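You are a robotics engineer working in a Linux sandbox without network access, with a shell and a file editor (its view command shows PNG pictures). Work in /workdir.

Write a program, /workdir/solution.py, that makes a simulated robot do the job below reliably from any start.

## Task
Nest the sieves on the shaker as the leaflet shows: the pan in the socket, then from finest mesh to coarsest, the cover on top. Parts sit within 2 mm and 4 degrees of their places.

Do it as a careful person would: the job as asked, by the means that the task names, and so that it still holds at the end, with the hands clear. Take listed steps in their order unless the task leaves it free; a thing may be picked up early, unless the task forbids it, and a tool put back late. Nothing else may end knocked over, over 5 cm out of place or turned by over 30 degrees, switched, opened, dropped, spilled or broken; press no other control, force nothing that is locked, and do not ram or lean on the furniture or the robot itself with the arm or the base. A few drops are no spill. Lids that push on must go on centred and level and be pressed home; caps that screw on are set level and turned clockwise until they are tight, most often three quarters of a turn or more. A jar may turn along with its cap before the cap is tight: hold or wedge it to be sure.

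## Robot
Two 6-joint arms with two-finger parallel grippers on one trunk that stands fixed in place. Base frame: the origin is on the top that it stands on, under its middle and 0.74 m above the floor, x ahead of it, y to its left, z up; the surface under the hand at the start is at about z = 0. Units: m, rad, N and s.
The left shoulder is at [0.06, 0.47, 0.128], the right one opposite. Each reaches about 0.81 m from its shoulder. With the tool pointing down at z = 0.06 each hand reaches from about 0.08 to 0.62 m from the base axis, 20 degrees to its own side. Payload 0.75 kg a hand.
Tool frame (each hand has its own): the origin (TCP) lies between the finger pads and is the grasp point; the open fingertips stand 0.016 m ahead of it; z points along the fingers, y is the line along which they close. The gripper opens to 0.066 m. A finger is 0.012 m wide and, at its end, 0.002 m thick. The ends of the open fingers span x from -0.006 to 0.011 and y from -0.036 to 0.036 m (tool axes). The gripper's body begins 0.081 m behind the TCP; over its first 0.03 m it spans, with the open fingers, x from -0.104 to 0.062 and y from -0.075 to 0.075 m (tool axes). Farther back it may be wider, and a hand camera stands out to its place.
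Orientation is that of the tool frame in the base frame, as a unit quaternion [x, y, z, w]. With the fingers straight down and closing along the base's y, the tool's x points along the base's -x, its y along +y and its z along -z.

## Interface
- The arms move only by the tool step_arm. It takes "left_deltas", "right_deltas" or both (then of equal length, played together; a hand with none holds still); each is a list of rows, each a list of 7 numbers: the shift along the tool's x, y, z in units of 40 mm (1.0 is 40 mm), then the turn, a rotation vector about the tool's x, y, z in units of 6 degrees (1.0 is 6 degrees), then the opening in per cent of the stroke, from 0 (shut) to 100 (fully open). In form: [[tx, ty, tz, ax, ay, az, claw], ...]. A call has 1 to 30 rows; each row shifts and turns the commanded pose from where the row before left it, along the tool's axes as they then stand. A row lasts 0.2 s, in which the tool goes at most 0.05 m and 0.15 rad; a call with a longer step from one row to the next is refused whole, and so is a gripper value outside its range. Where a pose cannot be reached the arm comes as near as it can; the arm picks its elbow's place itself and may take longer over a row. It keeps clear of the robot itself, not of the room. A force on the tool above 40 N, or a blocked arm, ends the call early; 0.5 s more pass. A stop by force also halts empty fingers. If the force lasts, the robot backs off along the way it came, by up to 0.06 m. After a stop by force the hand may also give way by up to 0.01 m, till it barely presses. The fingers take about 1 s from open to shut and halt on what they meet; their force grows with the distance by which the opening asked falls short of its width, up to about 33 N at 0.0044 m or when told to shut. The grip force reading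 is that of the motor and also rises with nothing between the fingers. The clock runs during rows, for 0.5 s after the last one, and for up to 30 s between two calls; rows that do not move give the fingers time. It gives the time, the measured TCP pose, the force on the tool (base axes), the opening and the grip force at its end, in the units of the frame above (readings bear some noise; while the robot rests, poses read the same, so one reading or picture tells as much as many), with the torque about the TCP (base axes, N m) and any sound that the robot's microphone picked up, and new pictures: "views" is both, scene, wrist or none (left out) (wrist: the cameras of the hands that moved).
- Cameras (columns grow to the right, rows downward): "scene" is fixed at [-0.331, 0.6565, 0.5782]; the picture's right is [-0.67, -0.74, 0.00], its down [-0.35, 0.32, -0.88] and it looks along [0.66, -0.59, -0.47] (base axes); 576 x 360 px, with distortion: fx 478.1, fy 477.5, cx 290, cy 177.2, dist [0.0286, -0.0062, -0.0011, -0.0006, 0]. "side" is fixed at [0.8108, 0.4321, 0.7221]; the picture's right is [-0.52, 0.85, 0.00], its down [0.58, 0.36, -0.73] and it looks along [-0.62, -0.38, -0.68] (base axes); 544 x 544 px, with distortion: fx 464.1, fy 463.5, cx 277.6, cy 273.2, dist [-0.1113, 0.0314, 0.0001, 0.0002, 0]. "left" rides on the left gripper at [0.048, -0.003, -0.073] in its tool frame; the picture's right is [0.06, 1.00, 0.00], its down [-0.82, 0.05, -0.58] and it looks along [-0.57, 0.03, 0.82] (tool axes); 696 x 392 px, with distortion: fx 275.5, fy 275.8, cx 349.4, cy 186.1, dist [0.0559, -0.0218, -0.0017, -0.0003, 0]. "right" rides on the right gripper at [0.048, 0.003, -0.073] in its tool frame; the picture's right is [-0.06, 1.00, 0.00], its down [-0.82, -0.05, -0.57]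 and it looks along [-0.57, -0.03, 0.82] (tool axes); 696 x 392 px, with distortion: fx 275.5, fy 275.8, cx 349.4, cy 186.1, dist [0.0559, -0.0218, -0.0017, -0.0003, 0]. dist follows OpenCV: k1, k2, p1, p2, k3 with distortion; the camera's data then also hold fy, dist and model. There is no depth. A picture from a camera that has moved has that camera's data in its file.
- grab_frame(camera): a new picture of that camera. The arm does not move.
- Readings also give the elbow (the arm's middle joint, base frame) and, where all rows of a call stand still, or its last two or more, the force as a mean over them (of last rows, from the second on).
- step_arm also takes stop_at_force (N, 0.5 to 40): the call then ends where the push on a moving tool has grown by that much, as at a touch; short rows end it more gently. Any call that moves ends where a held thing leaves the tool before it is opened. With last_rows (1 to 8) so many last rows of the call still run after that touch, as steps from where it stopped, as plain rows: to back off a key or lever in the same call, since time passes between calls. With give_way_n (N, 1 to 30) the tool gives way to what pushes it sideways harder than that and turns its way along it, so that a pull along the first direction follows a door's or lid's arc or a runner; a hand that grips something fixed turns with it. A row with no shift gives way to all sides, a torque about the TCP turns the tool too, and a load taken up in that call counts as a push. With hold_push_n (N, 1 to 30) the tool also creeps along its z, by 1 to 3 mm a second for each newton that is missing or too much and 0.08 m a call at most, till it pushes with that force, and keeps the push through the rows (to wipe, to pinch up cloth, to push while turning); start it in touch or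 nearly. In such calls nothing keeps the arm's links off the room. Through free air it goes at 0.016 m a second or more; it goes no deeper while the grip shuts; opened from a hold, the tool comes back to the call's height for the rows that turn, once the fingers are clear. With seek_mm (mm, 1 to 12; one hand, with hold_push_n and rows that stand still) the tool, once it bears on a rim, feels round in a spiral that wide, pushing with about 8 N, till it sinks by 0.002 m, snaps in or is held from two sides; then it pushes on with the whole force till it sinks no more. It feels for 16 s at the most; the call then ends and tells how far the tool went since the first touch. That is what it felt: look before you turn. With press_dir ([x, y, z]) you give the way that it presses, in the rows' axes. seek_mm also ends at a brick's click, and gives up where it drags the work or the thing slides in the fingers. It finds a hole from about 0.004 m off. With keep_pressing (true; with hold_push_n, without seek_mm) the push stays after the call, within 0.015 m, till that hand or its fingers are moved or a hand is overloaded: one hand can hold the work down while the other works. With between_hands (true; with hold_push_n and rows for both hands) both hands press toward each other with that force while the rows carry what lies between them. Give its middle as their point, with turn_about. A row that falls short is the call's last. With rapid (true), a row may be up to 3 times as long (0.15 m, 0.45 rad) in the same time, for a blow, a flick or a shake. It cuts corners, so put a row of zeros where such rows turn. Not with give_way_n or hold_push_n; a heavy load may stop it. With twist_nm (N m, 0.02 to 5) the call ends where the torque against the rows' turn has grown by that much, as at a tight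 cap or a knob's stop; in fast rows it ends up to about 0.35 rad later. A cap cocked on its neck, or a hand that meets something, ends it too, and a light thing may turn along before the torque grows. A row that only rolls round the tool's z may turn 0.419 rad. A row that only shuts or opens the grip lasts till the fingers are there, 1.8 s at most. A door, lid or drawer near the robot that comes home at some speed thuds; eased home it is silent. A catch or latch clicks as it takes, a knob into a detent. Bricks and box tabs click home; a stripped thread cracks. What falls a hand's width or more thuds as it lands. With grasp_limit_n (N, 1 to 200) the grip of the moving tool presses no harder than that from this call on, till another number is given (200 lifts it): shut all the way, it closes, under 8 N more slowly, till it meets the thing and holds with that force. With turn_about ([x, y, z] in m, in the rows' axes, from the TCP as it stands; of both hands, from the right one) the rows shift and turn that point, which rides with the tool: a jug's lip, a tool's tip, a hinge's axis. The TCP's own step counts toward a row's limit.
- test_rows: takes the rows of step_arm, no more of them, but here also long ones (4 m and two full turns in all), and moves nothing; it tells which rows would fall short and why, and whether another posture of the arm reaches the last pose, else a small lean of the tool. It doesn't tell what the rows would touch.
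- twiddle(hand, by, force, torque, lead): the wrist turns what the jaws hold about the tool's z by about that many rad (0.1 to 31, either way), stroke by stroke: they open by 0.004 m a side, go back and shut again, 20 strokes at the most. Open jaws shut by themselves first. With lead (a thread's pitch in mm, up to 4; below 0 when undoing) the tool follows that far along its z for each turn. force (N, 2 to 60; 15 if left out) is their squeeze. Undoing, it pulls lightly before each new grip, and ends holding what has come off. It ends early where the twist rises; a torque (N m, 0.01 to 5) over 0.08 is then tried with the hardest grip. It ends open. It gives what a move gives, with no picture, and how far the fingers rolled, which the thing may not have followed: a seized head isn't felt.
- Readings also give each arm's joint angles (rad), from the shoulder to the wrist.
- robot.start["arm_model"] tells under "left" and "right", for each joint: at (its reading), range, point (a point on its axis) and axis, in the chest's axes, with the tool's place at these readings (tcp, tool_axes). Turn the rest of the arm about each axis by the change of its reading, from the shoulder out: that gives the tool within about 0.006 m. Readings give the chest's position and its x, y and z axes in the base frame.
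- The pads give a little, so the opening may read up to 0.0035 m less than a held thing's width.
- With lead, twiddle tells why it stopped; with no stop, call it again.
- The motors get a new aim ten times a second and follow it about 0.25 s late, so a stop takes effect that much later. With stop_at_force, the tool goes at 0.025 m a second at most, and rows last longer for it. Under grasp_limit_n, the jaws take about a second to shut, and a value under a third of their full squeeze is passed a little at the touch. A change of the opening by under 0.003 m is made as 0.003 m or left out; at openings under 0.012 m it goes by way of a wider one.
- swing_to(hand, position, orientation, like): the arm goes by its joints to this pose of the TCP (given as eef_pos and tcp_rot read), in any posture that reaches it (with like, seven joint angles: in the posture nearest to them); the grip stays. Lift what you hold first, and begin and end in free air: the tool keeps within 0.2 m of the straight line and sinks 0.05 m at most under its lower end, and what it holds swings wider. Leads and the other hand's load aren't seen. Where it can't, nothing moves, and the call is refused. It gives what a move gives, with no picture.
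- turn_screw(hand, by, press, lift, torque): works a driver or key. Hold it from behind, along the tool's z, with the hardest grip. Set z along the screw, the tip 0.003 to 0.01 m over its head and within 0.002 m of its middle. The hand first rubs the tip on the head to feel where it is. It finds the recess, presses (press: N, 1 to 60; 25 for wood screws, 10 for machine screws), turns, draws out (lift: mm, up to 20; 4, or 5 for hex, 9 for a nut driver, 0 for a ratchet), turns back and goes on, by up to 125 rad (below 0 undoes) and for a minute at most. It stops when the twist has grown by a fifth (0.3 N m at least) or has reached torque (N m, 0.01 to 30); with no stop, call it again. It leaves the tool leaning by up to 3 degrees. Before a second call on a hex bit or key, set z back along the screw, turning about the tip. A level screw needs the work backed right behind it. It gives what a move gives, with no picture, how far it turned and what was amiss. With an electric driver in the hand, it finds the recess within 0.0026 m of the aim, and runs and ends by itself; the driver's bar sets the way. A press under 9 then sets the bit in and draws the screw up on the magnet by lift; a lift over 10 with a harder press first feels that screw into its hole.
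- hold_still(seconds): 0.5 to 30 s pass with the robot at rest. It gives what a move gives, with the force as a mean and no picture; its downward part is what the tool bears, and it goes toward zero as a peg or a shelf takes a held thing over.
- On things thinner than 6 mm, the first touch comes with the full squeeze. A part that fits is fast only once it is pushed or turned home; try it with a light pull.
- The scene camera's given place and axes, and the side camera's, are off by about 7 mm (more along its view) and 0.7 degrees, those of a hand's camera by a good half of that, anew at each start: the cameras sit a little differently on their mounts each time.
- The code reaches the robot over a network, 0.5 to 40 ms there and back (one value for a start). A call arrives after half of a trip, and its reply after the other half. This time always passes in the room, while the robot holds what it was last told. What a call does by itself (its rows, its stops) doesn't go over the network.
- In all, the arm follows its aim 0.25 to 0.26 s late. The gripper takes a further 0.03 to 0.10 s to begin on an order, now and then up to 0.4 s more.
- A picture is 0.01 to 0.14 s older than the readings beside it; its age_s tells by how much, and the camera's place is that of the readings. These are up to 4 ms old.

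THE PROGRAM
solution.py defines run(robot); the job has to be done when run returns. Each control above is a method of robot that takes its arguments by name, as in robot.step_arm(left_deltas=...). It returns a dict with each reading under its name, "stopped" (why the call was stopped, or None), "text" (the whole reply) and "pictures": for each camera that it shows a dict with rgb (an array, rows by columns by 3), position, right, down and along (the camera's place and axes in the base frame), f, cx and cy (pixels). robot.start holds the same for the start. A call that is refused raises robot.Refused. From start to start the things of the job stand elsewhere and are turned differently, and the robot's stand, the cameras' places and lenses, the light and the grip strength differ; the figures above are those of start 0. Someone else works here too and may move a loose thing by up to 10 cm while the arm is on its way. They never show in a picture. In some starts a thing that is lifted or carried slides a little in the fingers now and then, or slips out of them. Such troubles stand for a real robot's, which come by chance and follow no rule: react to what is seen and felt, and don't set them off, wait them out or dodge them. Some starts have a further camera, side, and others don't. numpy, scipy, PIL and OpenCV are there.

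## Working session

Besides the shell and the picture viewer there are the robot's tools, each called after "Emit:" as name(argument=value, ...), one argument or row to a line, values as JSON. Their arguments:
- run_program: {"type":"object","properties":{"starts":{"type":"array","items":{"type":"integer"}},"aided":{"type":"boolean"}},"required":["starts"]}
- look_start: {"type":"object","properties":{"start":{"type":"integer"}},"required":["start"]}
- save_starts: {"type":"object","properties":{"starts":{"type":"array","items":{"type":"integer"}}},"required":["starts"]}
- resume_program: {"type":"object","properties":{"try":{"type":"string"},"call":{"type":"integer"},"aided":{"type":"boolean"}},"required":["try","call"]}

Start 0 reads:
time_s: 0.0
left_eef_pos: [0.3097, 0.1736, 0.2409]
left_tcp_rot: [0.001, 1.0, 0.003, -0.003]
left_wrist_force: [1.1, 0.5, -0.9]
left_torque: [0.01, -0.04, 0.02]
left_opening: 0.066
left_gripper_force: 0.1
left_joint angles: [0.871, 0.103, 0.0, 1.4, 0.0, 1.648, 0.867]
left_elbow: [0.1181, 0.4011, 0.42]
right_eef_pos: [0.345, -0.0803, 0.2392]
right_tcp_rot: [0.0, 1.0, -0.006, -0.004]
right_wrist_force: [0.3, 0.6, -0.1]
right_torque: [0.01, 0.02, 0.0]
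right_opening: 0.066
right_gripper_force: 0.0
right_joint angles: [0.939, 0.497, 0.0, 0.819, 0.0, 1.84, 0.939]
right_elbow: [0.1751, -0.312, 0.3629]
chest position: [-0.0001, 0.0002, 0.1281]
chest axes: [[1.0, -0.0002, 0.0], [0.0002, 1.0, 0.0], [0.0, 0.0, 1.0]]
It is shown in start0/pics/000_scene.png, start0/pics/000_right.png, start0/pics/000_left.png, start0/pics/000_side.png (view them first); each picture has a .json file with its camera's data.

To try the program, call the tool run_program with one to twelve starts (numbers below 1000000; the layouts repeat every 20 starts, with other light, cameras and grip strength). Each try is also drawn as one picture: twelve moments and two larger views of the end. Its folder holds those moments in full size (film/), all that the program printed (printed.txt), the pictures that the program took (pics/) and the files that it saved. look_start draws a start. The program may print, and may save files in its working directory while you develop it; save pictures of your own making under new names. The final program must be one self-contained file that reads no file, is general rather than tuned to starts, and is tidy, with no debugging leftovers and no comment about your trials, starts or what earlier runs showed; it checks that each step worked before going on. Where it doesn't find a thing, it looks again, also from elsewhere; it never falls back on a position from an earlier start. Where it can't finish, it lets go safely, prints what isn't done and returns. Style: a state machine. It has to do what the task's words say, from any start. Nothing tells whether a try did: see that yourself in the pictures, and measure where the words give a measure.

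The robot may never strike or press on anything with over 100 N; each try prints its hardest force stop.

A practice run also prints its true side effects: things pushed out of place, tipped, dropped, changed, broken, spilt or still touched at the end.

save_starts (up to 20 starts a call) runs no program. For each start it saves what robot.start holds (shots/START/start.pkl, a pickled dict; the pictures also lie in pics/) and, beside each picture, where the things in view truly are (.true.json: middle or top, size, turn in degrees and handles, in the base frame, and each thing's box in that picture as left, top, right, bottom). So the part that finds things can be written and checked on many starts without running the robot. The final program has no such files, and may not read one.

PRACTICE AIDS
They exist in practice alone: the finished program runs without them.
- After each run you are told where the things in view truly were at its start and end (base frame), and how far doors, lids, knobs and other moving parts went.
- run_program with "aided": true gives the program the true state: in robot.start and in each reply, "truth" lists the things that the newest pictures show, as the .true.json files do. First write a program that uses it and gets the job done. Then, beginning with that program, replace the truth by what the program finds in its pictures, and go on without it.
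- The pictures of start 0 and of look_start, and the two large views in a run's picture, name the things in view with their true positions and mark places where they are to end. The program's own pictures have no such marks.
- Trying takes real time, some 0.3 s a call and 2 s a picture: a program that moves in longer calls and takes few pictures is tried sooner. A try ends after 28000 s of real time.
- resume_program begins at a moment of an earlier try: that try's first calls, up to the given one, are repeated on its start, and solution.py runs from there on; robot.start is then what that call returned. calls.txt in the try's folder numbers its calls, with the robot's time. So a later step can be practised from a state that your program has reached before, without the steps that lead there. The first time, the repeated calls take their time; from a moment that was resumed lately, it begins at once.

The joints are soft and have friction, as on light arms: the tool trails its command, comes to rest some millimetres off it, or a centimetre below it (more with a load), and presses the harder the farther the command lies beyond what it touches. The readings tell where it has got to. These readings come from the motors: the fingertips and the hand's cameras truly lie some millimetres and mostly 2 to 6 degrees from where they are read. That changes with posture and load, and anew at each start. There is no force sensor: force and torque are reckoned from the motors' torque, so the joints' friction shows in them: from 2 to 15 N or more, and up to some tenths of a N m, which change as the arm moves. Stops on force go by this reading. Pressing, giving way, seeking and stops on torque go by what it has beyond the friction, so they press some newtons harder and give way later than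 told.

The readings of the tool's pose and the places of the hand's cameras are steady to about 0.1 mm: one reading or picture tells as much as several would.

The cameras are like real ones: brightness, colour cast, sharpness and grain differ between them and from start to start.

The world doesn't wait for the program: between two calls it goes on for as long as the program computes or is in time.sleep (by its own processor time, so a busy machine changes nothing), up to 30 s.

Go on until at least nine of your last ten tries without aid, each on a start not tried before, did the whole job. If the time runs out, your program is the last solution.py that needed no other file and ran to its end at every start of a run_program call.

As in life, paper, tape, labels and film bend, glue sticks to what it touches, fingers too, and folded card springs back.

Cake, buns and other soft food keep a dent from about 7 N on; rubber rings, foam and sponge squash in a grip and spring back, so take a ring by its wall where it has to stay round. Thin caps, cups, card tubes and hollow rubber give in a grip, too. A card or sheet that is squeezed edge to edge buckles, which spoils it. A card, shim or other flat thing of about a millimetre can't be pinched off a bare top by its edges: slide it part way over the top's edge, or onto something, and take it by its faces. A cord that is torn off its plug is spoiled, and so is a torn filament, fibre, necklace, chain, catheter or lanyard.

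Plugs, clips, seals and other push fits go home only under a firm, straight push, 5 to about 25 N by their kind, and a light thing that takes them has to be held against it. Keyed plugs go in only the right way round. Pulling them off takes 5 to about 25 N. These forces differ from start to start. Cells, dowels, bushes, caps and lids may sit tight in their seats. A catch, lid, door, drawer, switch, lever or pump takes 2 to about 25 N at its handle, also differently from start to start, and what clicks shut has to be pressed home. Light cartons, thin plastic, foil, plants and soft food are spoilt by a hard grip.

```bash
cd /workdir; ls -laR . | head -60; nproc; free -g; python3 -V
```

```text
.:
total 16
drwxr-xr-x  4 agent agent 4096 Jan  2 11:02 .
drwxr-xr-x 22 root  root  4096 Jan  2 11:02 ..
drwxr-xr-x  2 agent agent 4096 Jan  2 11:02 pics
drwxr-xr-x  3 agent agent 4096 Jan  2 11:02 start0

./pics:
total 8
drwxr-xr-x 2 agent agent 4096 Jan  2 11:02 .
drwxr-xr-x 4 agent agent 4096 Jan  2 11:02 ..

./start0:
total 12
drwxr-xr-x 3 agent agent 4096 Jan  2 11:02 .
drwxr-xr-x 4 agent agent 4096 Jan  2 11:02 ..
drwxr-xr-x 2 agent agent 4096 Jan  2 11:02 pics

./start0/pics:
total 1536
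drwxr-xr-x 2 agent agent   4096 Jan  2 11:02 .
drwxr-xr-x 3 agent agent   4096 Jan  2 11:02 ..
-rw-r--r-- 1 agent agent    277 Jan  1  1970 000_left.json
-rw-r--r-- 1 agent agent 365627 Jan  1  1970 000_left.png
-rw-r--r-- 1 agent agent    280 Jan  1  1970 000_right.json
-rw-r--r-- 1 agent agent 376904 Jan  1  1970 000_right.png
-rw-r--r-- 1 agent agent    277 Jan  1  1970 000_scene.json
-rw-r--r-- 1 agent agent 365264 Jan  1  1970 000_scene.png
-rw-r--r-- 1 agent agent    275 Jan  1  1970 000_side.json
-rw-r--r-- 1 agent agent 427567 Jan  1  1970 000_side.png
2
               total        used        free      shared  buff/cache   available
Mem:               3           0           3           0           0           3
Swap:              0           0           0
Python 3.13.15
```

View /workdir/start0/pics/000_scene.png

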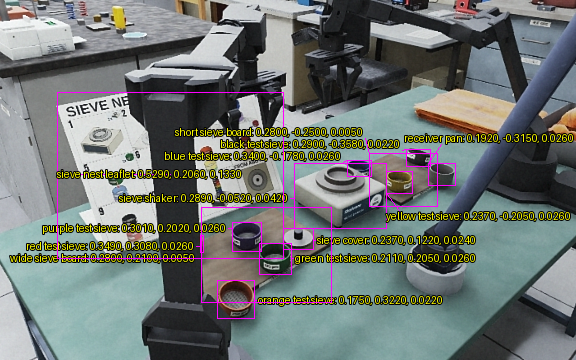

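View /workdir/start0/pics/000_right.png

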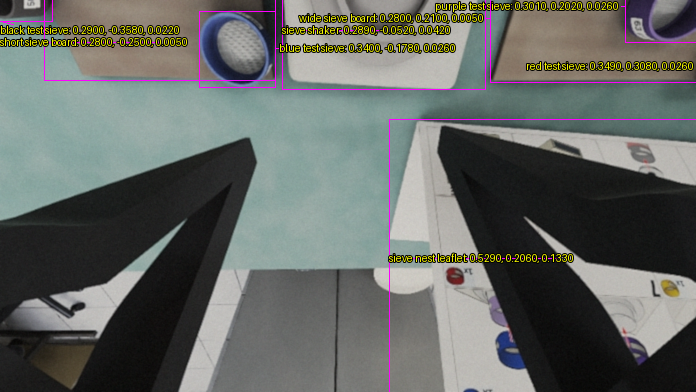

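View /workdir/start0/pics/000_left.png

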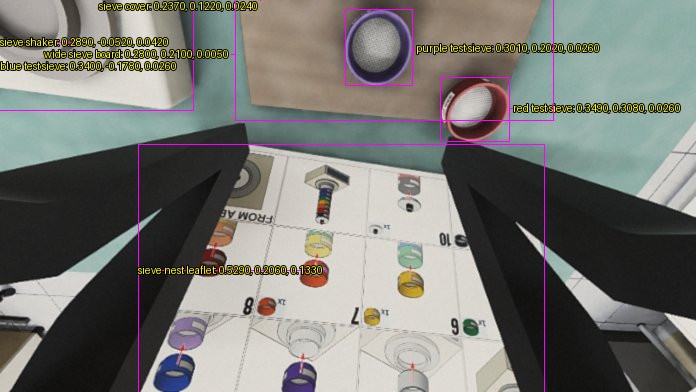

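View /workdir/start0/pics/000_side.png

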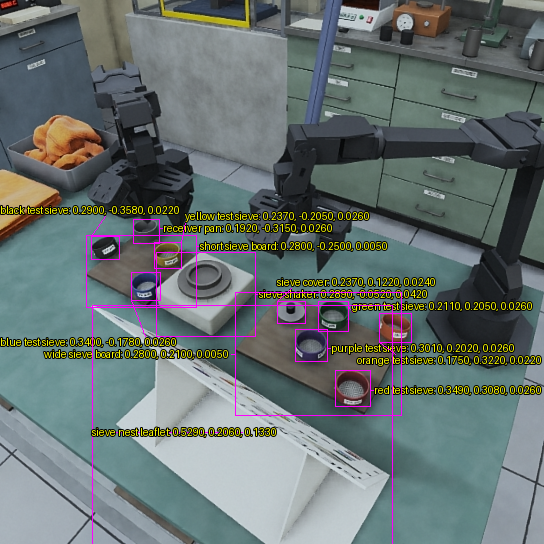

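Emit:
save_starts(
  starts=[0,1,2,3,4,5,6,7,8,9,10,11,12,13,14,15,16,17,18,19],
)

```text
shots/0: start.pkl, pics/000_scene.true.json, pics/000_right.true.json, pics/000_left.true.json, pics/000_side.true.json
shots/1: start.pkl, pics/000_scene.true.json, pics/000_right.true.json, pics/000_left.true.json, pics/000_side.true.json
shots/2: start.pkl, pics/000_scene.true.json, pics/000_right.true.json, pics/000_left.true.json, pics/000_side.true.json
shots/3: start.pkl, pics/000_scene.true.json, pics/000_right.true.json, pics/000_left.true.json, pics/000_side.true.json
shots/4: start.pkl, pics/000_scene.true.json, pics/000_right.true.json, pics/000_left.true.json, pics/000_side.true.json
shots/5: start.pkl, pics/000_scene.true.json, pics/000_right.true.json, pics/000_left.true.json, pics/000_side.true.json
shots/6: start.pkl, pics/000_scene.true.json, pics/000_right.true.json, pics/000_left.true.json, pics/000_side.true.json
shots/7: start.pkl, pics/000_scene.true.json, pics/000_right.true.json, pics/000_left.true.json, pics/000_side.true.json
shots/8: start.pkl, pics/000_scene.true.json, pics/000_right.true.json, pics/000_left.true.json, pics/000_side.true.json
shots/9: start.pkl, pics/000_scene.true.json, pics/000_right.true.json, pics/000_left.true.json, pics/000_side.true.json
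shots/10: start.pkl, pics/000_scene.true.json, pics/000_right.true.json, pics/000_left.true.json, pics/000_side.true.json
shots/11: start.pkl, pics/000_scene.true.json, pics/000_right.true.json, pics/000_left.true.json, pics/000_side.true.json
shots/12: start.pkl, pics/000_scene.true.json, pics/000_right.true.json, pics/000_left.true.json, pics/000_side.true.json
shots/13: start.pkl, pics/000_scene.true.json, pics/000_right.true.json, pics/000_left.true.json, pics/000_side.true.json
shots/14: start.pkl, pics/000_scene.true.json, pics/000_right.true.json, pics/000_left.true.json, pics/000_side.true.json
shots/15: start.pkl, pics/000_scene.true.json, pics/000_right.true.json, pics/000_left.true.json, pics/000_side.true.json
shots/16: start.pkl, pics/000_scene.true.json, pics/000_right.true.json, pics/000_left.true.json, pics/000_side.true.json
shots/17: start.pkl, pics/000_scene.true.json, pics/000_right.true.json, pics/000_left.true.json, pics/000_side.true.json
shots/18: start.pkl, pics/000_scene.true.json, pics/000_right.true.json, pics/000_left.true.json, pics/000_side.true.json
shots/19: start.pkl, pics/000_scene.true.json, pics/000_right.true.json, pics/000_left.true.json, pics/000_side.true.json
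```

```bash
cd /workdir; cat start0/pics/*.json; python3 -c "
import cv2, scipy, numpy; print(cv2.__version__, scipy.__version__, numpy.__version__)"; pip list 2>/dev/null
```

```text
{"position": [0.2614, 0.1713, 0.3145], "right": [-0.0565, 0.9984, 0.006], "down": [0.8195, 0.0429, 0.5716], "along": [0.5703, 0.0371, -0.8206], "f": 275.5, "cx": 349.4, "cy": 186.1, "fy": 275.8, "dist": [0.0559, -0.0218, -0.0017, -0.0003, 0], "model": "radial", "age_s": 0.022}{"position": [0.2966, -0.0758, 0.3116], "right": [0.0612, 0.998, -0.0137], "down": [0.8207, -0.0426, 0.5696], "along": [0.5679, -0.0461, -0.8217], "f": 275.5, "cx": 349.4, "cy": 186.1, "fy": 275.8, "dist": [0.0559, -0.0218, -0.0017, -0.0003, 0], "model": "radial", "age_s": 0.023}{"position": [-0.331, 0.6565, 0.5782], "right": [-0.669, -0.7433, 0.0], "down": [-0.3511, 0.316, -0.8814], "along": [0.6551, -0.5896, -0.4724], "f": 478.1, "cx": 290.0, "cy": 177.2, "fy": 477.5, "dist": [0.0286, -0.0062, -0.0011, -0.0006, 0], "model": "radial", "age_s": 0.098}{"position": [0.8108, 0.4321, 0.7221], "right": [-0.5217, 0.8532, 0.0], "down": [0.5822, 0.356, -0.7309], "along": [-0.6236, -0.3813, -0.6824], "f": 464.1, "cx": 277.6, "cy": 273.2, "fy": 463.5, "dist": [-0.1113, 0.0314, 0.0001, 0.0002, 0], "model": "radial", "age_s": 0.085}4.12.0 1.16.1 2.3.5
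```

```bash
cd /workdir; ls shots/0 shots/0/pics; for c in scene side left right; do echo $c; cat shots/0/pics/000_$c.true.json; echo; done; python3 -c "
import pickle
s=pickle.load(open('shots/0/start.pkl','rb'))
for k,v in s.items():
    if k=='pictures':
        for c,p in v.items(): print(c,{a:(b if a!='rgb' else b.shape) for a,b in p.items()})
    else: print(k,':',v)
"
```

```text
shots/0:
pics
start.pkl

shots/0/pics:
000_left.json
000_left.png
000_left.true.json
000_right.json
000_right.png
000_right.true.json
000_scene.json
000_scene.png
000_scene.true.json
000_side.json
000_side.png
000_side.true.json
scene
{"time_s": 0.0, "things": [{"name": "sieve shaker", "centre": [0.289, -0.052, 0.042], "size": [0.15, 0.15, 0.084], "yaw": -93.0, "tilt": 0, "foot_top_z": [0.0, 0.084], "box": [294, 163, 386, 228]}, {"name": "receiver pan", "centre": [0.192, -0.315, 0.026], "size": [0.058, 0.058, 0.031], "yaw": -58.0, "tilt": 0, "foot_top_z": [0.01, 0.041], "box": [428, 163, 455, 185]}, {"name": "purple test sieve", "centre": [0.301, 0.202, 0.026], "size": [0.058, 0.058, 0.031], "yaw": 176.0, "tilt": 0, "foot_top_z": [0.01, 0.041], "box": [232, 222, 261, 251]}, {"name": "blue test sieve", "centre": [0.34, -0.178, 0.026], "size": [0.058, 0.058, 0.031], "yaw": 6.0, "tilt": 0, "foot_top_z": [0.01, 0.041], "box": [347, 160, 371, 176]}, {"name": "green test sieve", "centre": [0.211, 0.205, 0.026], "size": [0.058, 0.058, 0.031], "yaw": -144.0, "tilt": 0, "foot_top_z": [0.01, 0.041], "box": [259, 243, 291, 274]}, {"name": "yellow test sieve", "centre": [0.237, -0.205, 0.026], "size": [0.058, 0.058, 0.031], "yaw": -90.0, "tilt": 0, "foot_top_z": [0.01, 0.041], "box": [386, 171, 412, 193]}, {"name": "orange test sieve", "centre": [0.175, 0.322, 0.022], "size": [0.058, 0.058, 0.031],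 "yaw": -109.0, "tilt": 17, "foot_top_z": [-0.004, 0.047], "box": [217, 280, 254, 318]}, {"name": "red test sieve", "centre": [0.349, 0.308, 0.026], "size": [0.058, 0.058, 0.031], "yaw": 0.0, "tilt": 0, "foot_top_z": [0.01, 0.041], "box": [200, 235, 203, 252]}, {"name": "black test sieve", "centre": [0.29, -0.358, 0.022], "size": [0.058, 0.058, 0.031], "yaw": 42.0, "tilt": 18, "foot_top_z": [-0.005, 0.05], "box": [406, 149, 430, 166]}, {"name": "sieve cover", "centre": [0.237, 0.122, 0.024], "size": [0.058, 0.058, 0.027], "yaw": -90.0, "tilt": 0, "foot_top_z": [0.01, 0.037], "box": [283, 228, 313, 249]}, {"name": "wide sieve board", "centre": [0.28, 0.21, 0.005], "size": [0.27, 0.18, 0.01], "yaw": -90.0, "tilt": 0, "foot_top_z": [0.0, 0.01], "box": [201, 207, 331, 302]}, {"name": "sieve nest leaflet", "centre": [0.529, 0.206, 0.133], "size": [0.42, 0.193, 0.265], "yaw": -95.0, "tilt": 0, "foot_top_z": [0.0, 0.265], "box": [57, 92, 283, 258]}, {"name": "short sieve board", "centre": [0.28, -0.25, 0.005], "size": [0.19, 0.18, 0.01], "yaw": -90.0, "tilt": 0, "foot_top_z": [0.0, 0.01], "box": [369, 153, 437, 206]}]}
side
{"time_s": 0.0, "things": [{"name": "sieve shaker", "centre": [0.289, -0.052, 0.042], "size": [0.15, 0.15, 0.084], "yaw": -93.0, "tilt": 0, "foot_top_z": [0.0, 0.084], "box": [156, 252, 255, 336]}, {"name": "receiver pan", "centre": [0.192, -0.315, 0.026], "size": [0.058, 0.058, 0.031], "yaw": -58.0, "tilt": 0, "foot_top_z": [0.01, 0.041], "box": [133, 219, 159, 243]}, {"name": "purple test sieve", "centre": [0.301, 0.202, 0.026], "size": [0.058, 0.058, 0.031], "yaw": 176.0, "tilt": 0, "foot_top_z": [0.01, 0.041], "box": [295, 329, 327, 361]}, {"name": "blue test sieve", "centre": [0.34, -0.178, 0.026], "size": [0.058, 0.058, 0.031], "yaw": 6.0, "tilt": 0, "foot_top_z":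 [0.01, 0.041], "box": [131, 272, 160, 300]}, {"name": "green test sieve", "centre": [0.211, 0.205, 0.026], "size": [0.058, 0.058, 0.031], "yaw": -144.0, "tilt": 0, "foot_top_z": [0.01, 0.041], "box": [318, 301, 348, 331]}, {"name": "yellow test sieve", "centre": [0.237, -0.205, 0.026], "size": [0.058, 0.058, 0.031], "yaw": -90.0, "tilt": 0, "foot_top_z": [0.01, 0.041], "box": [154, 242, 181, 268]}, {"name": "orange test sieve", "centre": [0.175, 0.322, 0.022], "size": [0.058, 0.058, 0.031], "yaw": -109.0, "tilt": 17, "foot_top_z": [-0.004, 0.047], "box": [379, 313, 411, 342]}, {"name": "red test sieve", "centre": [0.349, 0.308, 0.026], "size": [0.058, 0.058, 0.031], "yaw": 0.0, "tilt": 0, "foot_top_z": [0.01, 0.041], "box": [335, 370, 370, 406]}, {"name": "black test sieve", "centre": [0.29, -0.358, 0.022], "size": [0.058, 0.058, 0.031], "yaw": 42.0, "tilt": 18, "foot_top_z": [-0.005, 0.05], "box": [91, 236, 119, 259]}, {"name": "sieve cover", "centre": [0.237, 0.122, 0.024], "size": [0.058, 0.058, 0.027], "yaw": -90.0, "tilt": 0, "foot_top_z": [0.01, 0.037], "box": [277, 301, 305, 323]}, {"name": "wide sieve board", "centre": [0.28, 0.21, 0.005], "size": [0.27, 0.18, 0.01], "yaw": -90.0, "tilt": 0, "foot_top_z": [0.0, 0.01], "box": [235, 292, 401, 415]}, {"name": "sieve nest leaflet", "centre": [0.529, 0.206, 0.133], "size": [0.42, 0.193, 0.265], "yaw": -95.0, "tilt": 0, "foot_top_z": [0.0, 0.265], "box": [92, 305, 392, 560]}, {"name": "short sieve board", "centre": [0.28, -0.25, 0.005], "size": [0.19, 0.18, 0.01], "yaw": -90.0, "tilt": 0, "foot_top_z": [0.0, 0.01], "box": [86, 235, 196, 307]}]}
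left
{"time_s": 0.0, "things": [{"name": "sieve shaker", "centre": [0.289, -0.052, 0.042], "size": [0.15, 0.15, 0.084], "yaw": -93.0, "tilt": 0, "foot_top_z": [0.0, 0.084], "box": [-28, -27, 193, 110]}, {"name": "receiver pan", "centre": [0.192, -0.315, 0.026], "size": [0.058, 0.058, 0.031], "yaw": -58.0, "tilt": 0, "foot_top_z": [0.01, 0.041]}, {"name": "purple test sieve", "centre": [0.301, 0.202, 0.026], "size": [0.058, 0.058, 0.031], "yaw": 176.0, "tilt": 0, "foot_top_z": [0.01, 0.041], "box": [345, 9, 412, 85]}, {"name": "blue test sieve", "centre": [0.34, -0.178, 0.026], "size": [0.058, 0.058, 0.031], "yaw": 6.0, "tilt": 0, "foot_top_z": [0.01, 0.041], "box": [-28, 51, -11, 87]}, {"name": "green test sieve", "centre": [0.211, 0.205, 0.026], "size": [0.058, 0.058, 0.031], "yaw": -144.0, "tilt": 0, "foot_top_z": [0.01, 0.041]}, {"name": "yellow test sieve", "centre": [0.237, -0.205, 0.026], "size": [0.058, 0.058, 0.031], "yaw": -90.0, "tilt": 0, "foot_top_z": [0.01, 0.041]}, {"name": "orange test sieve", "centre": [0.175, 0.322, 0.022], "size": [0.058, 0.058, 0.031], "yaw": -109.0, "tilt": 17, "foot_top_z": [-0.004, 0.047]}, {"name": "red test sieve", "centre": [0.349, 0.308, 0.026], "size": [0.058, 0.058, 0.031], "yaw": 0.0, "tilt": 0, "foot_top_z": [0.01, 0.041], "box": [440, 77, 509, 141]}, {"name": "black test sieve", "centre": [0.29, -0.358, 0.022], "size": [0.058, 0.058, 0.031], "yaw": 42.0, "tilt": 18, "foot_top_z": [-0.005, 0.05]}, {"name": "sieve cover", "centre": [0.237, 0.122, 0.024], "size": [0.058, 0.058, 0.027], "yaw": -90.0, "tilt": 0, "foot_top_z": [0.01, 0.037], "box": [264, -26, 317, -10]}, {"name": "wide sieve board", "centre": [0.28, 0.21, 0.005], "size": [0.27, 0.18, 0.01], "yaw": -90.0, "tilt": 0, "foot_top_z": [0.0, 0.01], "box": [235, -27, 553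, 120]}, {"name": "sieve nest leaflet", "centre": [0.529, 0.206, 0.133], "size": [0.42, 0.193, 0.265], "yaw": -95.0, "tilt": 0, "foot_top_z": [0.0, 0.265], "box": [138, 144, 544, 398]}, {"name": "short sieve board", "centre": [0.28, -0.25, 0.005], "size": [0.19, 0.18, 0.01], "yaw": -90.0, "tilt": 0, "foot_top_z": [0.0, 0.01]}]}
right
{"time_s": 0.0, "things": [{"name": "sieve shaker", "centre": [0.289, -0.052, 0.042], "size": [0.15, 0.15, 0.084], "yaw": -93.0, "tilt": 0, "foot_top_z": [0.0, 0.084], "box": [282, -26, 485, 89]}, {"name": "receiver pan", "centre": [0.192, -0.315, 0.026], "size": [0.058, 0.058, 0.031], "yaw": -58.0, "tilt": 0, "foot_top_z": [0.01, 0.041]}, {"name": "purple test sieve", "centre": [0.301, 0.202, 0.026], "size": [0.058, 0.058, 0.031], "yaw": 176.0, "tilt": 0, "foot_top_z": [0.01, 0.041], "box": [625, -27, 725, 42]}, {"name": "blue test sieve", "centre": [0.34, -0.178, 0.026], "size": [0.058, 0.058, 0.031], "yaw": 6.0, "tilt": 0, "foot_top_z": [0.01, 0.041], "box": [199, 11, 275, 87]}, {"name": "green test sieve", "centre": [0.211, 0.205, 0.026], "size": [0.058, 0.058, 0.031], "yaw": -144.0, "tilt": 0, "foot_top_z": [0.01, 0.041]}, {"name": "yellow test sieve", "centre": [0.237, -0.205, 0.026], "size": [0.058, 0.058, 0.031], "yaw": -90.0, "tilt": 0, "foot_top_z": [0.01, 0.041]}, {"name": "orange test sieve", "centre": [0.175, 0.322, 0.022], "size": [0.058, 0.058, 0.031], "yaw": -109.0, "tilt": 17, "foot_top_z": [-0.004, 0.047]}, {"name": "red test sieve", "centre": [0.349, 0.308, 0.026], "size": [0.058, 0.058, 0.031], "yaw": 0.0, "tilt": 0, "foot_top_z": [0.01, 0.041], "box": [698, 38, 726, 94]}, {"name": "black test sieve", "centre": [0.29, -0.358, 0.022], "size": [0.058, 0.058, 0.031], "yaw": 42.0, "tilt": 18, "foot_top_z": [-0.005, 0.05], "box":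 [-26, -27, 52, 21]}, {"name": "sieve cover", "centre": [0.237, 0.122, 0.024], "size": [0.058, 0.058, 0.027], "yaw": -90.0, "tilt": 0, "foot_top_z": [0.01, 0.037]}, {"name": "wide sieve board", "centre": [0.28, 0.21, 0.005], "size": [0.27, 0.18, 0.01], "yaw": -90.0, "tilt": 0, "foot_top_z": [0.0, 0.01], "box": [490, -26, 726, 82]}, {"name": "sieve nest leaflet", "centre": [0.529, 0.206, 0.133], "size": [0.42, 0.193, 0.265], "yaw": -95.0, "tilt": 0, "foot_top_z": [0.0, 0.265], "box": [389, 119, 726, 396]}, {"name": "short sieve board", "centre": [0.28, -0.25, 0.005], "size": [0.19, 0.18, 0.01], "yaw": -90.0, "tilt": 0, "foot_top_z": [0.0, 0.01], "box": [44, -27, 275, 80]}]}
stopped : None
text : time_s: 0.0
left_eef_pos: [0.3097, 0.1736, 0.2409]
left_tcp_rot: [0.001, 1.0, 0.003, -0.003]
left_wrist_force: [1.1, 0.5, -0.9]
left_torque: [0.01, -0.04, 0.02]
left_opening: 0.066
left_gripper_force: 0.1
left_joint angles: [0.871, 0.103, 0.0, 1.4, 0.0, 1.648, 0.867]
left_elbow: [0.1181, 0.4011, 0.42]
right_eef_pos: [0.345, -0.0803, 0.2392]
right_tcp_rot: [0.0, 1.0, -0.006, -0.004]
right_wrist_force: [0.3, 0.6, -0.1]
right_torque: [0.01, 0.02, 0.0]
right_opening: 0.066
right_gripper_force: 0.0
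right_joint angles: [0.939, 0.497, 0.0, 0.819, 0.0, 1.84, 0.939]
right_elbow: [0.1751, -0.312, 0.3629]
chest position: [-0.0001, 0.0002, 0.1281]
chest axes: [[1.0, -0.0002, 0.0], [0.0002, 1.0, 0.0], [0.0, 0.0, 1.0]]
time_s : 0.0
left_eef_pos : [0.3097, 0.1736, 0.2409]
left_tcp_rot : [0.001, 1.0, 0.003, -0.003]
left_wrist_force : [1.1, 0.5, -0.9]
left_torque : [0.01, -0.04, 0.02]
left_opening : 0.066
left_gripper_force : 0.1
left_joint angles : [0.871, 0.103, 0.0, 1.4, 0.0, 1.648, 0.867]
left_elbow : [0.1181, 0.4011, 0.42]
right_eef_pos : [0.345, -0.0803, 0.2392]
right_tcp_rot : [0.0, 1.0, -0.006, -0.004]
right_wrist_force : [0.3, 0.6, -0.1]
right_torque : [0.01, 0.02, 0.0]
right_opening : 0.066
right_gripper_force : 0.0
right_joint angles : [0.939, 0.497, 0.0, 0.819, 0.0, 1.84, 0.939]
right_elbow : [0.1751, -0.312, 0.3629]
chest position : [-0.0001, 0.0002, 0.1281]
chest axes : [[1.0, -0.0002, 0.0], [0.0002, 1.0, 0.0], [0.0, 0.0, 1.0]]
scene {'position': array([-0.331 ,  0.6565,  0.5782]), 'right': array([-0.669 , -0.7433,  0.    ]), 'down': array([-0.3511,  0.316 , -0.8814]), 'along': array([ 0.6551, -0.5896, -0.4724]), 'f': 478.1, 'cx': 290.0, 'cy': 177.2, 'fy': 477.5, 'dist': array([ 0.0286, -0.0062, -0.0011, -0.0006,  0.    ]), 'model': 'radial', 'age_s': 0.098, 'rgb': (360, 576, 3)}
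right {'position': array([ 0.2966, -0.0758,  0.3116]), 'right': array([ 0.0612,  0.998 , -0.0137]), 'down': array([ 0.8207, -0.0426,  0.5696]), 'along': array([ 0.5679, -0.0461, -0.8217]), 'f': 275.5, 'cx': 349.4, 'cy': 186.1, 'fy': 275.8, 'dist': array([ 0.0559, -0.0218, -0.0017, -0.0003,  0.    ]), 'model': 'radial', 'age_s': 0.023, 'rgb': (392, 696, 3)}
left {'position': array([0.2614, 0.1713, 0.3145]), 'right': array([-0.0565,  0.9984,  0.006 ]), 'down': array([0.8195, 0.0429, 0.5716]), 'along': array([ 0.5703,  0.0371, -0.8206]), 'f': 275.5, 'cx': 349.4, 'cy': 186.1, 'fy': 275.8, 'dist': array([ 0.0559, -0.0218, -0.0017, -0.0003,  0.    ]), 'model': 'radial', 'age_s': 0.022, 'rgb': (392, 696, 3)}
side {'position': array([0.8108, 0.4321, 0.7221]), 'right': array([-0.5217,  0.8532,  0.    ]), 'down': array([ 0.5822,  0.356 , -0.7309]), 'along': array([-0.6236, -0.3813, -0.6824]), 'f': 464.1, 'cx': 277.6, 'cy': 273.2, 'fy': 463.5, 'dist': array([-1.113e-01,  3.140e-02,  1.000e-04,  2.000e-04,  0.000e+00]), 'model': 'radial', 'age_s': 0.085, 'rgb': (544, 544, 3)}
arm_model : {'left': {'at': [0.87109, 0.10228, 0.0, 1.40045, 0.00017, 1.64707, 0.8683], 'range': [[-3.05433, 3.05433], [-1.81514, 1.22173], [0.0, 0.0], [0.03491, 3.10669], [-3.05433, 3.05433], [-1.8326, 2.19911], [-3.05433, 3.05433]], 'point': [[0.06, 0.47, -0.048], [0.06, 0.47, 0.0], [0.06, 0.47, 0.0], [0.1179, 0.4012, 0.2924], [0.2464, 0.2486, 0.306], [0.3106, 0.1723, 0.3128], [0.3101, 0.1729, 0.208]], 'axis': [[0.0, 0.0, -1.0], [0.765, 0.644, 0.0], [0.0, 0.0, 0.0], [0.765, 0.644, 0.0], [-0.6425, 0.7633, -0.068], [0.765, 0.644, -0.0001], [0.0054, -0.0062, 1.0]], 'slides': [False, False, False, False, False, False, False], 'tcp': [0.3096, 0.1735, 0.113], 'tool_axes': [[-1.0, 0.002, 0.0046], [0.002, 1.0, 0.0062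], [-0.0046, 0.0062, -1.0]]}, 'right': {'at': [0.93986, 0.49707, 0.0, 0.81926, -0.0007, 1.84028, 0.93916], 'range': [[-3.05433, 3.05433], [-1.81514, 1.22173], [0.0, 0.0], [0.03491, 3.10669], [-3.05433, 3.05433], [-1.8326, 2.19911], [-3.05433, 3.05433]], 'point': [[0.06, -0.47, -0.048], [0.06, -0.47, 0.0], [0.06, -0.47, 0.0], [0.1753, -0.3122, 0.2353], [0.2895, -0.1559, 0.2857], [0.3465, -0.0778, 0.3109], [0.3457, -0.0791, 0.2062]], 'axis': [[0.0, 0.0, 1.0], [-0.8074, 0.5899, 0.0], [0.0, 0.0, 0.0], [-0.8074, 0.5899, 0.0], [0.5709, 0.7814, 0.2518], [-0.8073, 0.5901, -0.0007], [-0.0083, -0.0125, -0.9999]], 'slides': [False, False, False, False, False, False, False], 'tcp': [0.345, -0.0803, 0.1112], 'tool_axes': [[-1.0, 0.0004, 0.0075], [0.0003, 0.9999, -0.0125], [-0.0075, -0.0125, -0.9999]]}}
```

```bash
cd /workdir; mkdir -p dev tmp; cat > dev/ov.py <<'E'
import pickle,json,glob,numpy as np,cv2
for s in range(20):
    th={}
    for f in glob.glob(f'shots/{s}/pics/*.true.json'):
        for t in json.load(open(f))['things']: th[t['name']]=t
    st=pickle.load(open(f'shots/{s}/start.pkl','rb'))
    print('==',s,list(st['pictures']), st['left_eef_pos'],st['right_eef_pos'], st['pictures']['scene']['position'], st['arm_model']['left']['point'][1])
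    for n in sorted(th):
        t=th[n]; print('   %-22s'%n,t['centre'],t['size'],t['yaw'],t['tilt'])
E
python3 dev/ov.py > tmp/ov.txt; head -75 tmp/ov.txt; grep == tmp/ov.txt
```

```text
== 0 ['scene', 'right', 'left', 'side'] [0.3097, 0.1736, 0.2409] [0.345, -0.0803, 0.2392] [-0.331   0.6565  0.5782] [0.06, 0.47, 0.0]
   black test sieve       [0.29, -0.358, 0.022] [0.058, 0.058, 0.031] 42.0 18
   blue test sieve        [0.34, -0.178, 0.026] [0.058, 0.058, 0.031] 6.0 0
   green test sieve       [0.211, 0.205, 0.026] [0.058, 0.058, 0.031] -144.0 0
   orange test sieve      [0.175, 0.322, 0.022] [0.058, 0.058, 0.031] -109.0 17
   purple test sieve      [0.301, 0.202, 0.026] [0.058, 0.058, 0.031] 176.0 0
   receiver pan           [0.192, -0.315, 0.026] [0.058, 0.058, 0.031] -58.0 0
   red test sieve         [0.349, 0.308, 0.026] [0.058, 0.058, 0.031] 0.0 0
   short sieve board      [0.28, -0.25, 0.005] [0.19, 0.18, 0.01] -90.0 0
   sieve cover            [0.237, 0.122, 0.024] [0.058, 0.058, 0.027] -90.0 0
   sieve nest leaflet     [0.529, 0.206, 0.133] [0.42, 0.193, 0.265] -95.0 0
   sieve shaker           [0.289, -0.052, 0.042] [0.15, 0.15, 0.084] -93.0 0
   wide sieve board       [0.28, 0.21, 0.005] [0.27, 0.18, 0.01] -90.0 0
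   yellow test sieve      [0.237, -0.205, 0.026] [0.058, 0.058, 0.031] -90.0 0
== 1 ['scene', 'right', 'left', 'side'] [0.3466, 0.2348, 0.241] [0.3397, -0.1004, 0.2656] [0.02   0.8159 0.389 ] [0.06, 0.47, 0.0]
   black test sieve       [0.343, -0.321, 0.026] [0.058, 0.058, 0.031] -45.0 0
   blue test sieve        [0.271, -0.192, 0.026] [0.058, 0.058, 0.031] -158.0 0
   green test sieve       [0.303, 0.293, 0.026] [0.058, 0.058, 0.031] -71.0 0
   orange test sieve      [0.311, 0.118, 0.026] [0.058, 0.058, 0.031] -92.0 0
   purple test sieve      [0.314, 0.205, 0.026] [0.058, 0.058, 0.031] -92.0 0
   receiver pan           [0.246, -0.306, 0.026] [0.058, 0.058, 0.031] -81.0 0
   red test sieve         [0.212, 0.228, 0.026] [0.058, 0.058, 0.031] 94.0 0
   short sieve board      [0.282, -0.255, 0.005] [0.19, 0.18, 0.01] -81.0 0
   sieve cover            [0.225, 0.12, 0.024] [0.058, 0.058, 0.027] -92.0 0
   sieve nest leaflet     [0.527, 0.187, 0.133] [0.42, 0.193, 0.265] -94.0 0
   sieve shaker           [0.301, -0.048, 0.042] [0.15, 0.15, 0.084] -86.0 0
   wide sieve board       [0.271, 0.207, 0.005] [0.27, 0.18, 0.01] -92.0 0
   yellow test sieve      [0.186, -0.221, 0.026] [0.058, 0.058, 0.031] -142.0 0
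== 2 ['scene', 'right', 'left', 'side'] [0.3152, 0.1623, 0.2672] [0.3328, -0.121, 0.2405] [0.0439 0.7512 0.495 ] [0.06, 0.47, 0.0]
   black test sieve       [0.37, -0.365, 0.026] [0.058, 0.058, 0.031] -103.0 0
   blue test sieve        [0.421, -0.295, 0.026] [0.058, 0.058, 0.031] -20.0 0
   green test sieve       [0.396, 0.272, 0.026] [0.058, 0.058, 0.031] 166.0 0
   orange test sieve      [0.434, 0.086, 0.022] [0.058, 0.058, 0.031] -147.0 17
   purple test sieve      [0.436, 0.181, 0.022] [0.058, 0.058, 0.031] -119.0 16
   receiver pan           [0.287, -0.346, 0.026] [0.058, 0.058, 0.031] -103.0 0
   red test sieve         [0.281, 0.112, 0.026] [0.058, 0.058, 0.031] -96.0 0
   short sieve board      [0.338, -0.312, 0.005] [0.19, 0.18, 0.01] -103.0 0
   sieve cover            [0.3, 0.274, 0.024] [0.058, 0.058, 0.027] -147.0 0
   sieve nest leaflet     [0.609, 0.146, 0.133] [0.42, 0.193, 0.265] -88.0 0
   sieve shaker           [0.286, -0.077, 0.042] [0.15, 0.15, 0.084] 5.0 0
   wide sieve board       [0.33, 0.16, 0.005] [0.27, 0.18, 0.01] -90.0 0
   yellow test sieve      [0.337, -0.276, 0.026] [0.058, 0.058, 0.031] 7.0 0
== 3 ['scene', 'right', 'left', 'side'] [0.326, 0.1397, 0.2691] [0.3123, -0.1678, 0.24] [-0.2207  0.719   0.4888] [0.06, 0.47, 0.0]
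   black test sieve       [0.334, -0.364, 0.026] [0.058, 0.058, 0.031] -166.0 0
   blue test sieve        [0.32, -0.24, 0.026] [0.058, 0.058, 0.031] 171.0 0
   green test sieve       [0.174, 0.249, 0.022] [0.058, 0.058, 0.031] 114.0 16
   orange test sieve      [0.364, 0.074, 0.026] [0.058, 0.058, 0.031] -115.0 0
   purple test sieve      [0.367, 0.242, 0.026] [0.058, 0.058, 0.031] -151.0 0
   receiver pan           [0.243, -0.387, 0.026] [0.058, 0.058, 0.031] -81.0 0
   red test sieve         [0.237, 0.16, 0.026] [0.058, 0.058, 0.031] -90.0 0
   short sieve board      [0.28, -0.3, 0.005] [0.19, 0.18, 0.01] -90.0 0
   sieve cover            [0.255, 0.069, 0.024] [0.058, 0.058, 0.027] 149.0 0
   sieve nest leaflet     [0.564, 0.162, 0.133] [0.42, 0.193, 0.265] -91.0 0
   sieve shaker           [0.293, -0.103, 0.042] [0.15, 0.15, 0.084] -88.0 0
   wide sieve board       [0.28, 0.16, 0.005] [0.27, 0.18, 0.01] -90.0 0
   yellow test sieve      [0.208, -0.251, 0.026] [0.058, 0.058, 0.031] -90.0 0
== 4 ['scene', 'right', 'left', 'side'] [0.3332, 0.12, 0.2401] [0.3083, -0.1742, 0.2406] [-0.3523  0.5938  0.4689] [0.06, 0.47, 0.0]
   black test sieve       [0.344, -0.405, 0.026] [0.058, 0.058, 0.031] 152.0 0
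   blue test sieve        [0.389, -0.321, 0.026] [0.058, 0.058, 0.031] -110.0 0
   green test sieve       [0.265, 0.27, 0.026] [0.058, 0.058, 0.031] -43.0 0
   orange test sieve      [0.398, 0.094, 0.026] [0.058, 0.058, 0.031] 123.0 0
   purple test sieve      [0.436, 0.2, 0.022] [0.058, 0.058, 0.031] 16.0 16
   receiver pan           [0.258, -0.37, 0.026] [0.058, 0.058, 0.031] -30.0 0
   red test sieve         [0.284, 0.174, 0.026] [0.058, 0.058, 0.031] 101.0 0
   short sieve board      [0.334, -0.339, 0.005] [0.19, 0.18, 0.01] -100.0 0
   sieve cover            [0.287, 0.072, 0.024] [0.058, 0.058, 0.027] -90.0 0
   sieve nest leaflet     [0.602, 0.188, 0.133] [0.42, 0.193, 0.265] -90.0 0
   sieve shaker           [0.35, -0.09, 0.042] [0.15, 0.15, 0.084] -90.0 0
   wide sieve board       [0.33, 0.16, 0.005] [0.27, 0.18, 0.01] -90.0 0
   yellow test sieve      [0.261, -0.237, 0.022] [0.058, 0.058, 0.031] 170.0 17
== 5 ['scene', 'right', 'left', 'side'] [0.3249, 0.1429, 0.2403] [0.3078, -0.1749, 0.2405] [0.1038 0.8601 0.419 ] [0.06, 0.47, 0.0]
   black test sieve       [0.424, -0.389, 0.023] [0.058, 0.058, 0.031] -86.0 20
   blue test sieve        [0.409, -0.264, 0.026] [0.058, 0.058, 0.031] 53.0 0
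   green test sieve       [0.27, 0.229, 0.026] [0.058, 0.058, 0.031] -99.0 0
   orange test sieve      [0.354, 0.141, 0.026] [0.058, 0.058, 0.031] -1.0 0
== 0 ['scene', 'right', 'left', 'side'] [0.3097, 0.1736, 0.2409] [0.345, -0.0803, 0.2392] [-0.331   0.6565  0.5782] [0.06, 0.47, 0.0]
== 1 ['scene', 'right', 'left', 'side'] [0.3466, 0.2348, 0.241] [0.3397, -0.1004, 0.2656] [0.02   0.8159 0.389 ] [0.06, 0.47, 0.0]
== 2 ['scene', 'right', 'left', 'side'] [0.3152, 0.1623, 0.2672] [0.3328, -0.121, 0.2405] [0.0439 0.7512 0.495 ] [0.06, 0.47, 0.0]
== 3 ['scene', 'right', 'left', 'side'] [0.326, 0.1397, 0.2691] [0.3123, -0.1678, 0.24] [-0.2207  0.719   0.4888] [0.06, 0.47, 0.0]
== 4 ['scene', 'right', 'left', 'side'] [0.3332, 0.12, 0.2401] [0.3083, -0.1742, 0.2406] [-0.3523  0.5938  0.4689] [0.06, 0.47, 0.0]
== 5 ['scene', 'right', 'left', 'side'] [0.3249, 0.1429, 0.2403] [0.3078, -0.1749, 0.2405] [0.1038 0.8601 0.419 ] [0.06, 0.47, 0.0]
== 6 ['scene', 'right', 'left', 'side'] [0.3098, 0.1722, 0.2415] [0.2784, -0.081, 0.2821] [-0.6809  0.7621  0.6386] [0.06, 0.47, 0.0]
== 7 ['scene', 'right', 'left', 'side'] [0.3076, 0.1764, 0.2407] [0.3484, -0.0647, 0.2382] [0.1122 0.8887 0.442 ] [0.06, 0.47, 0.0]
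== 8 ['scene', 'right', 'left', 'side'] [0.333, 0.2545, 0.2802] [0.3446, -0.082, 0.2388] [0.0565 0.8748 0.4162] [0.06, 0.47, 0.0]
== 9 ['scene', 'right', 'left', 'side'] [0.3517, 0.2271, 0.2415] [0.3369, -0.1084, 0.2412] [0.1506 0.8541 0.5071] [0.06, 0.47, 0.0]
== 10 ['scene', 'right', 'left', 'side'] [0.3201, 0.1526, 0.2397] [0.3145, -0.163, 0.2412] [-0.3514  0.5462  0.4458] [0.06, 0.47, 0.0]
== 11 ['scene', 'right', 'left', 'side'] [0.3135, 0.1655, 0.2412] [0.3435, -0.0851, 0.24] [0.8221 0.6526 0.5635] [0.06, 0.47, 0.0]
== 12 ['scene', 'right', 'left', 'side'] [0.3047, 0.182, 0.2844] [0.3406, -0.0973, 0.2404] [0.7539 1.0958 0.6086] [0.06, 0.47, 0.0]
== 13 ['scene', 'right', 'left', 'side'] [0.3283, 0.2601, 0.2426] [0.3369, -0.1078, 0.2408] [-0.3548  0.6423  0.5455] [0.06, 0.47, 0.0]
== 14 ['scene', 'right', 'left', 'side'] [0.3368, 0.1116, 0.2402] [0.3177, -0.1573, 0.2829] [-0.5494  0.9025  0.6272] [0.06, 0.47, 0.0]
== 15 ['scene', 'right', 'left', 'side'] [0.3145, 0.1648, 0.2724] [0.334, -0.1161, 0.2393] [0.1542 0.8588 0.4229] [0.06, 0.47, 0.0]
== 16 ['scene', 'right', 'left', 'side'] [0.3127, 0.1665, 0.2821] [0.2758, -0.0905, 0.2845] [-0.4556 -0.6779  0.363 ] [0.06, 0.47, 0.0]
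== 17 ['scene', 'right', 'left', 'side'] [0.3247, 0.1424, 0.2413] [0.3254, -0.141, 0.2672] [0.697  0.7022 0.4854] [0.06, 0.47, 0.0]
== 18 ['scene', 'right', 'left', 'side'] [0.3042, 0.1826, 0.2757] [0.2845, -0.0582, 0.269] [0.2093 0.8386 0.4819] [0.06, 0.47, 0.0]
== 19 ['scene', 'right', 'left', 'side'] [0.3061, 0.1789, 0.2421] [0.3359, -0.1128, 0.2716] [-0.7178  0.7456  0.4518] [0.06, 0.47, 0.0]
```

```bash
cd /workdir; python3 -c "
import cv2,numpy as np
for k in range(0,20,10):
  ims=[cv2.imread(f'shots/{s}/pics/000_scene.png') for s in range(k,k+10)]
  ims+= [np.zeros_like(ims[0])]*2
  cv2.imwrite(f'tmp/sc{k}.png',np.vstack([np.hstack(ims[i*3:i*3+3]) for i in range(4)]))
"
```

```text
(no output)
```

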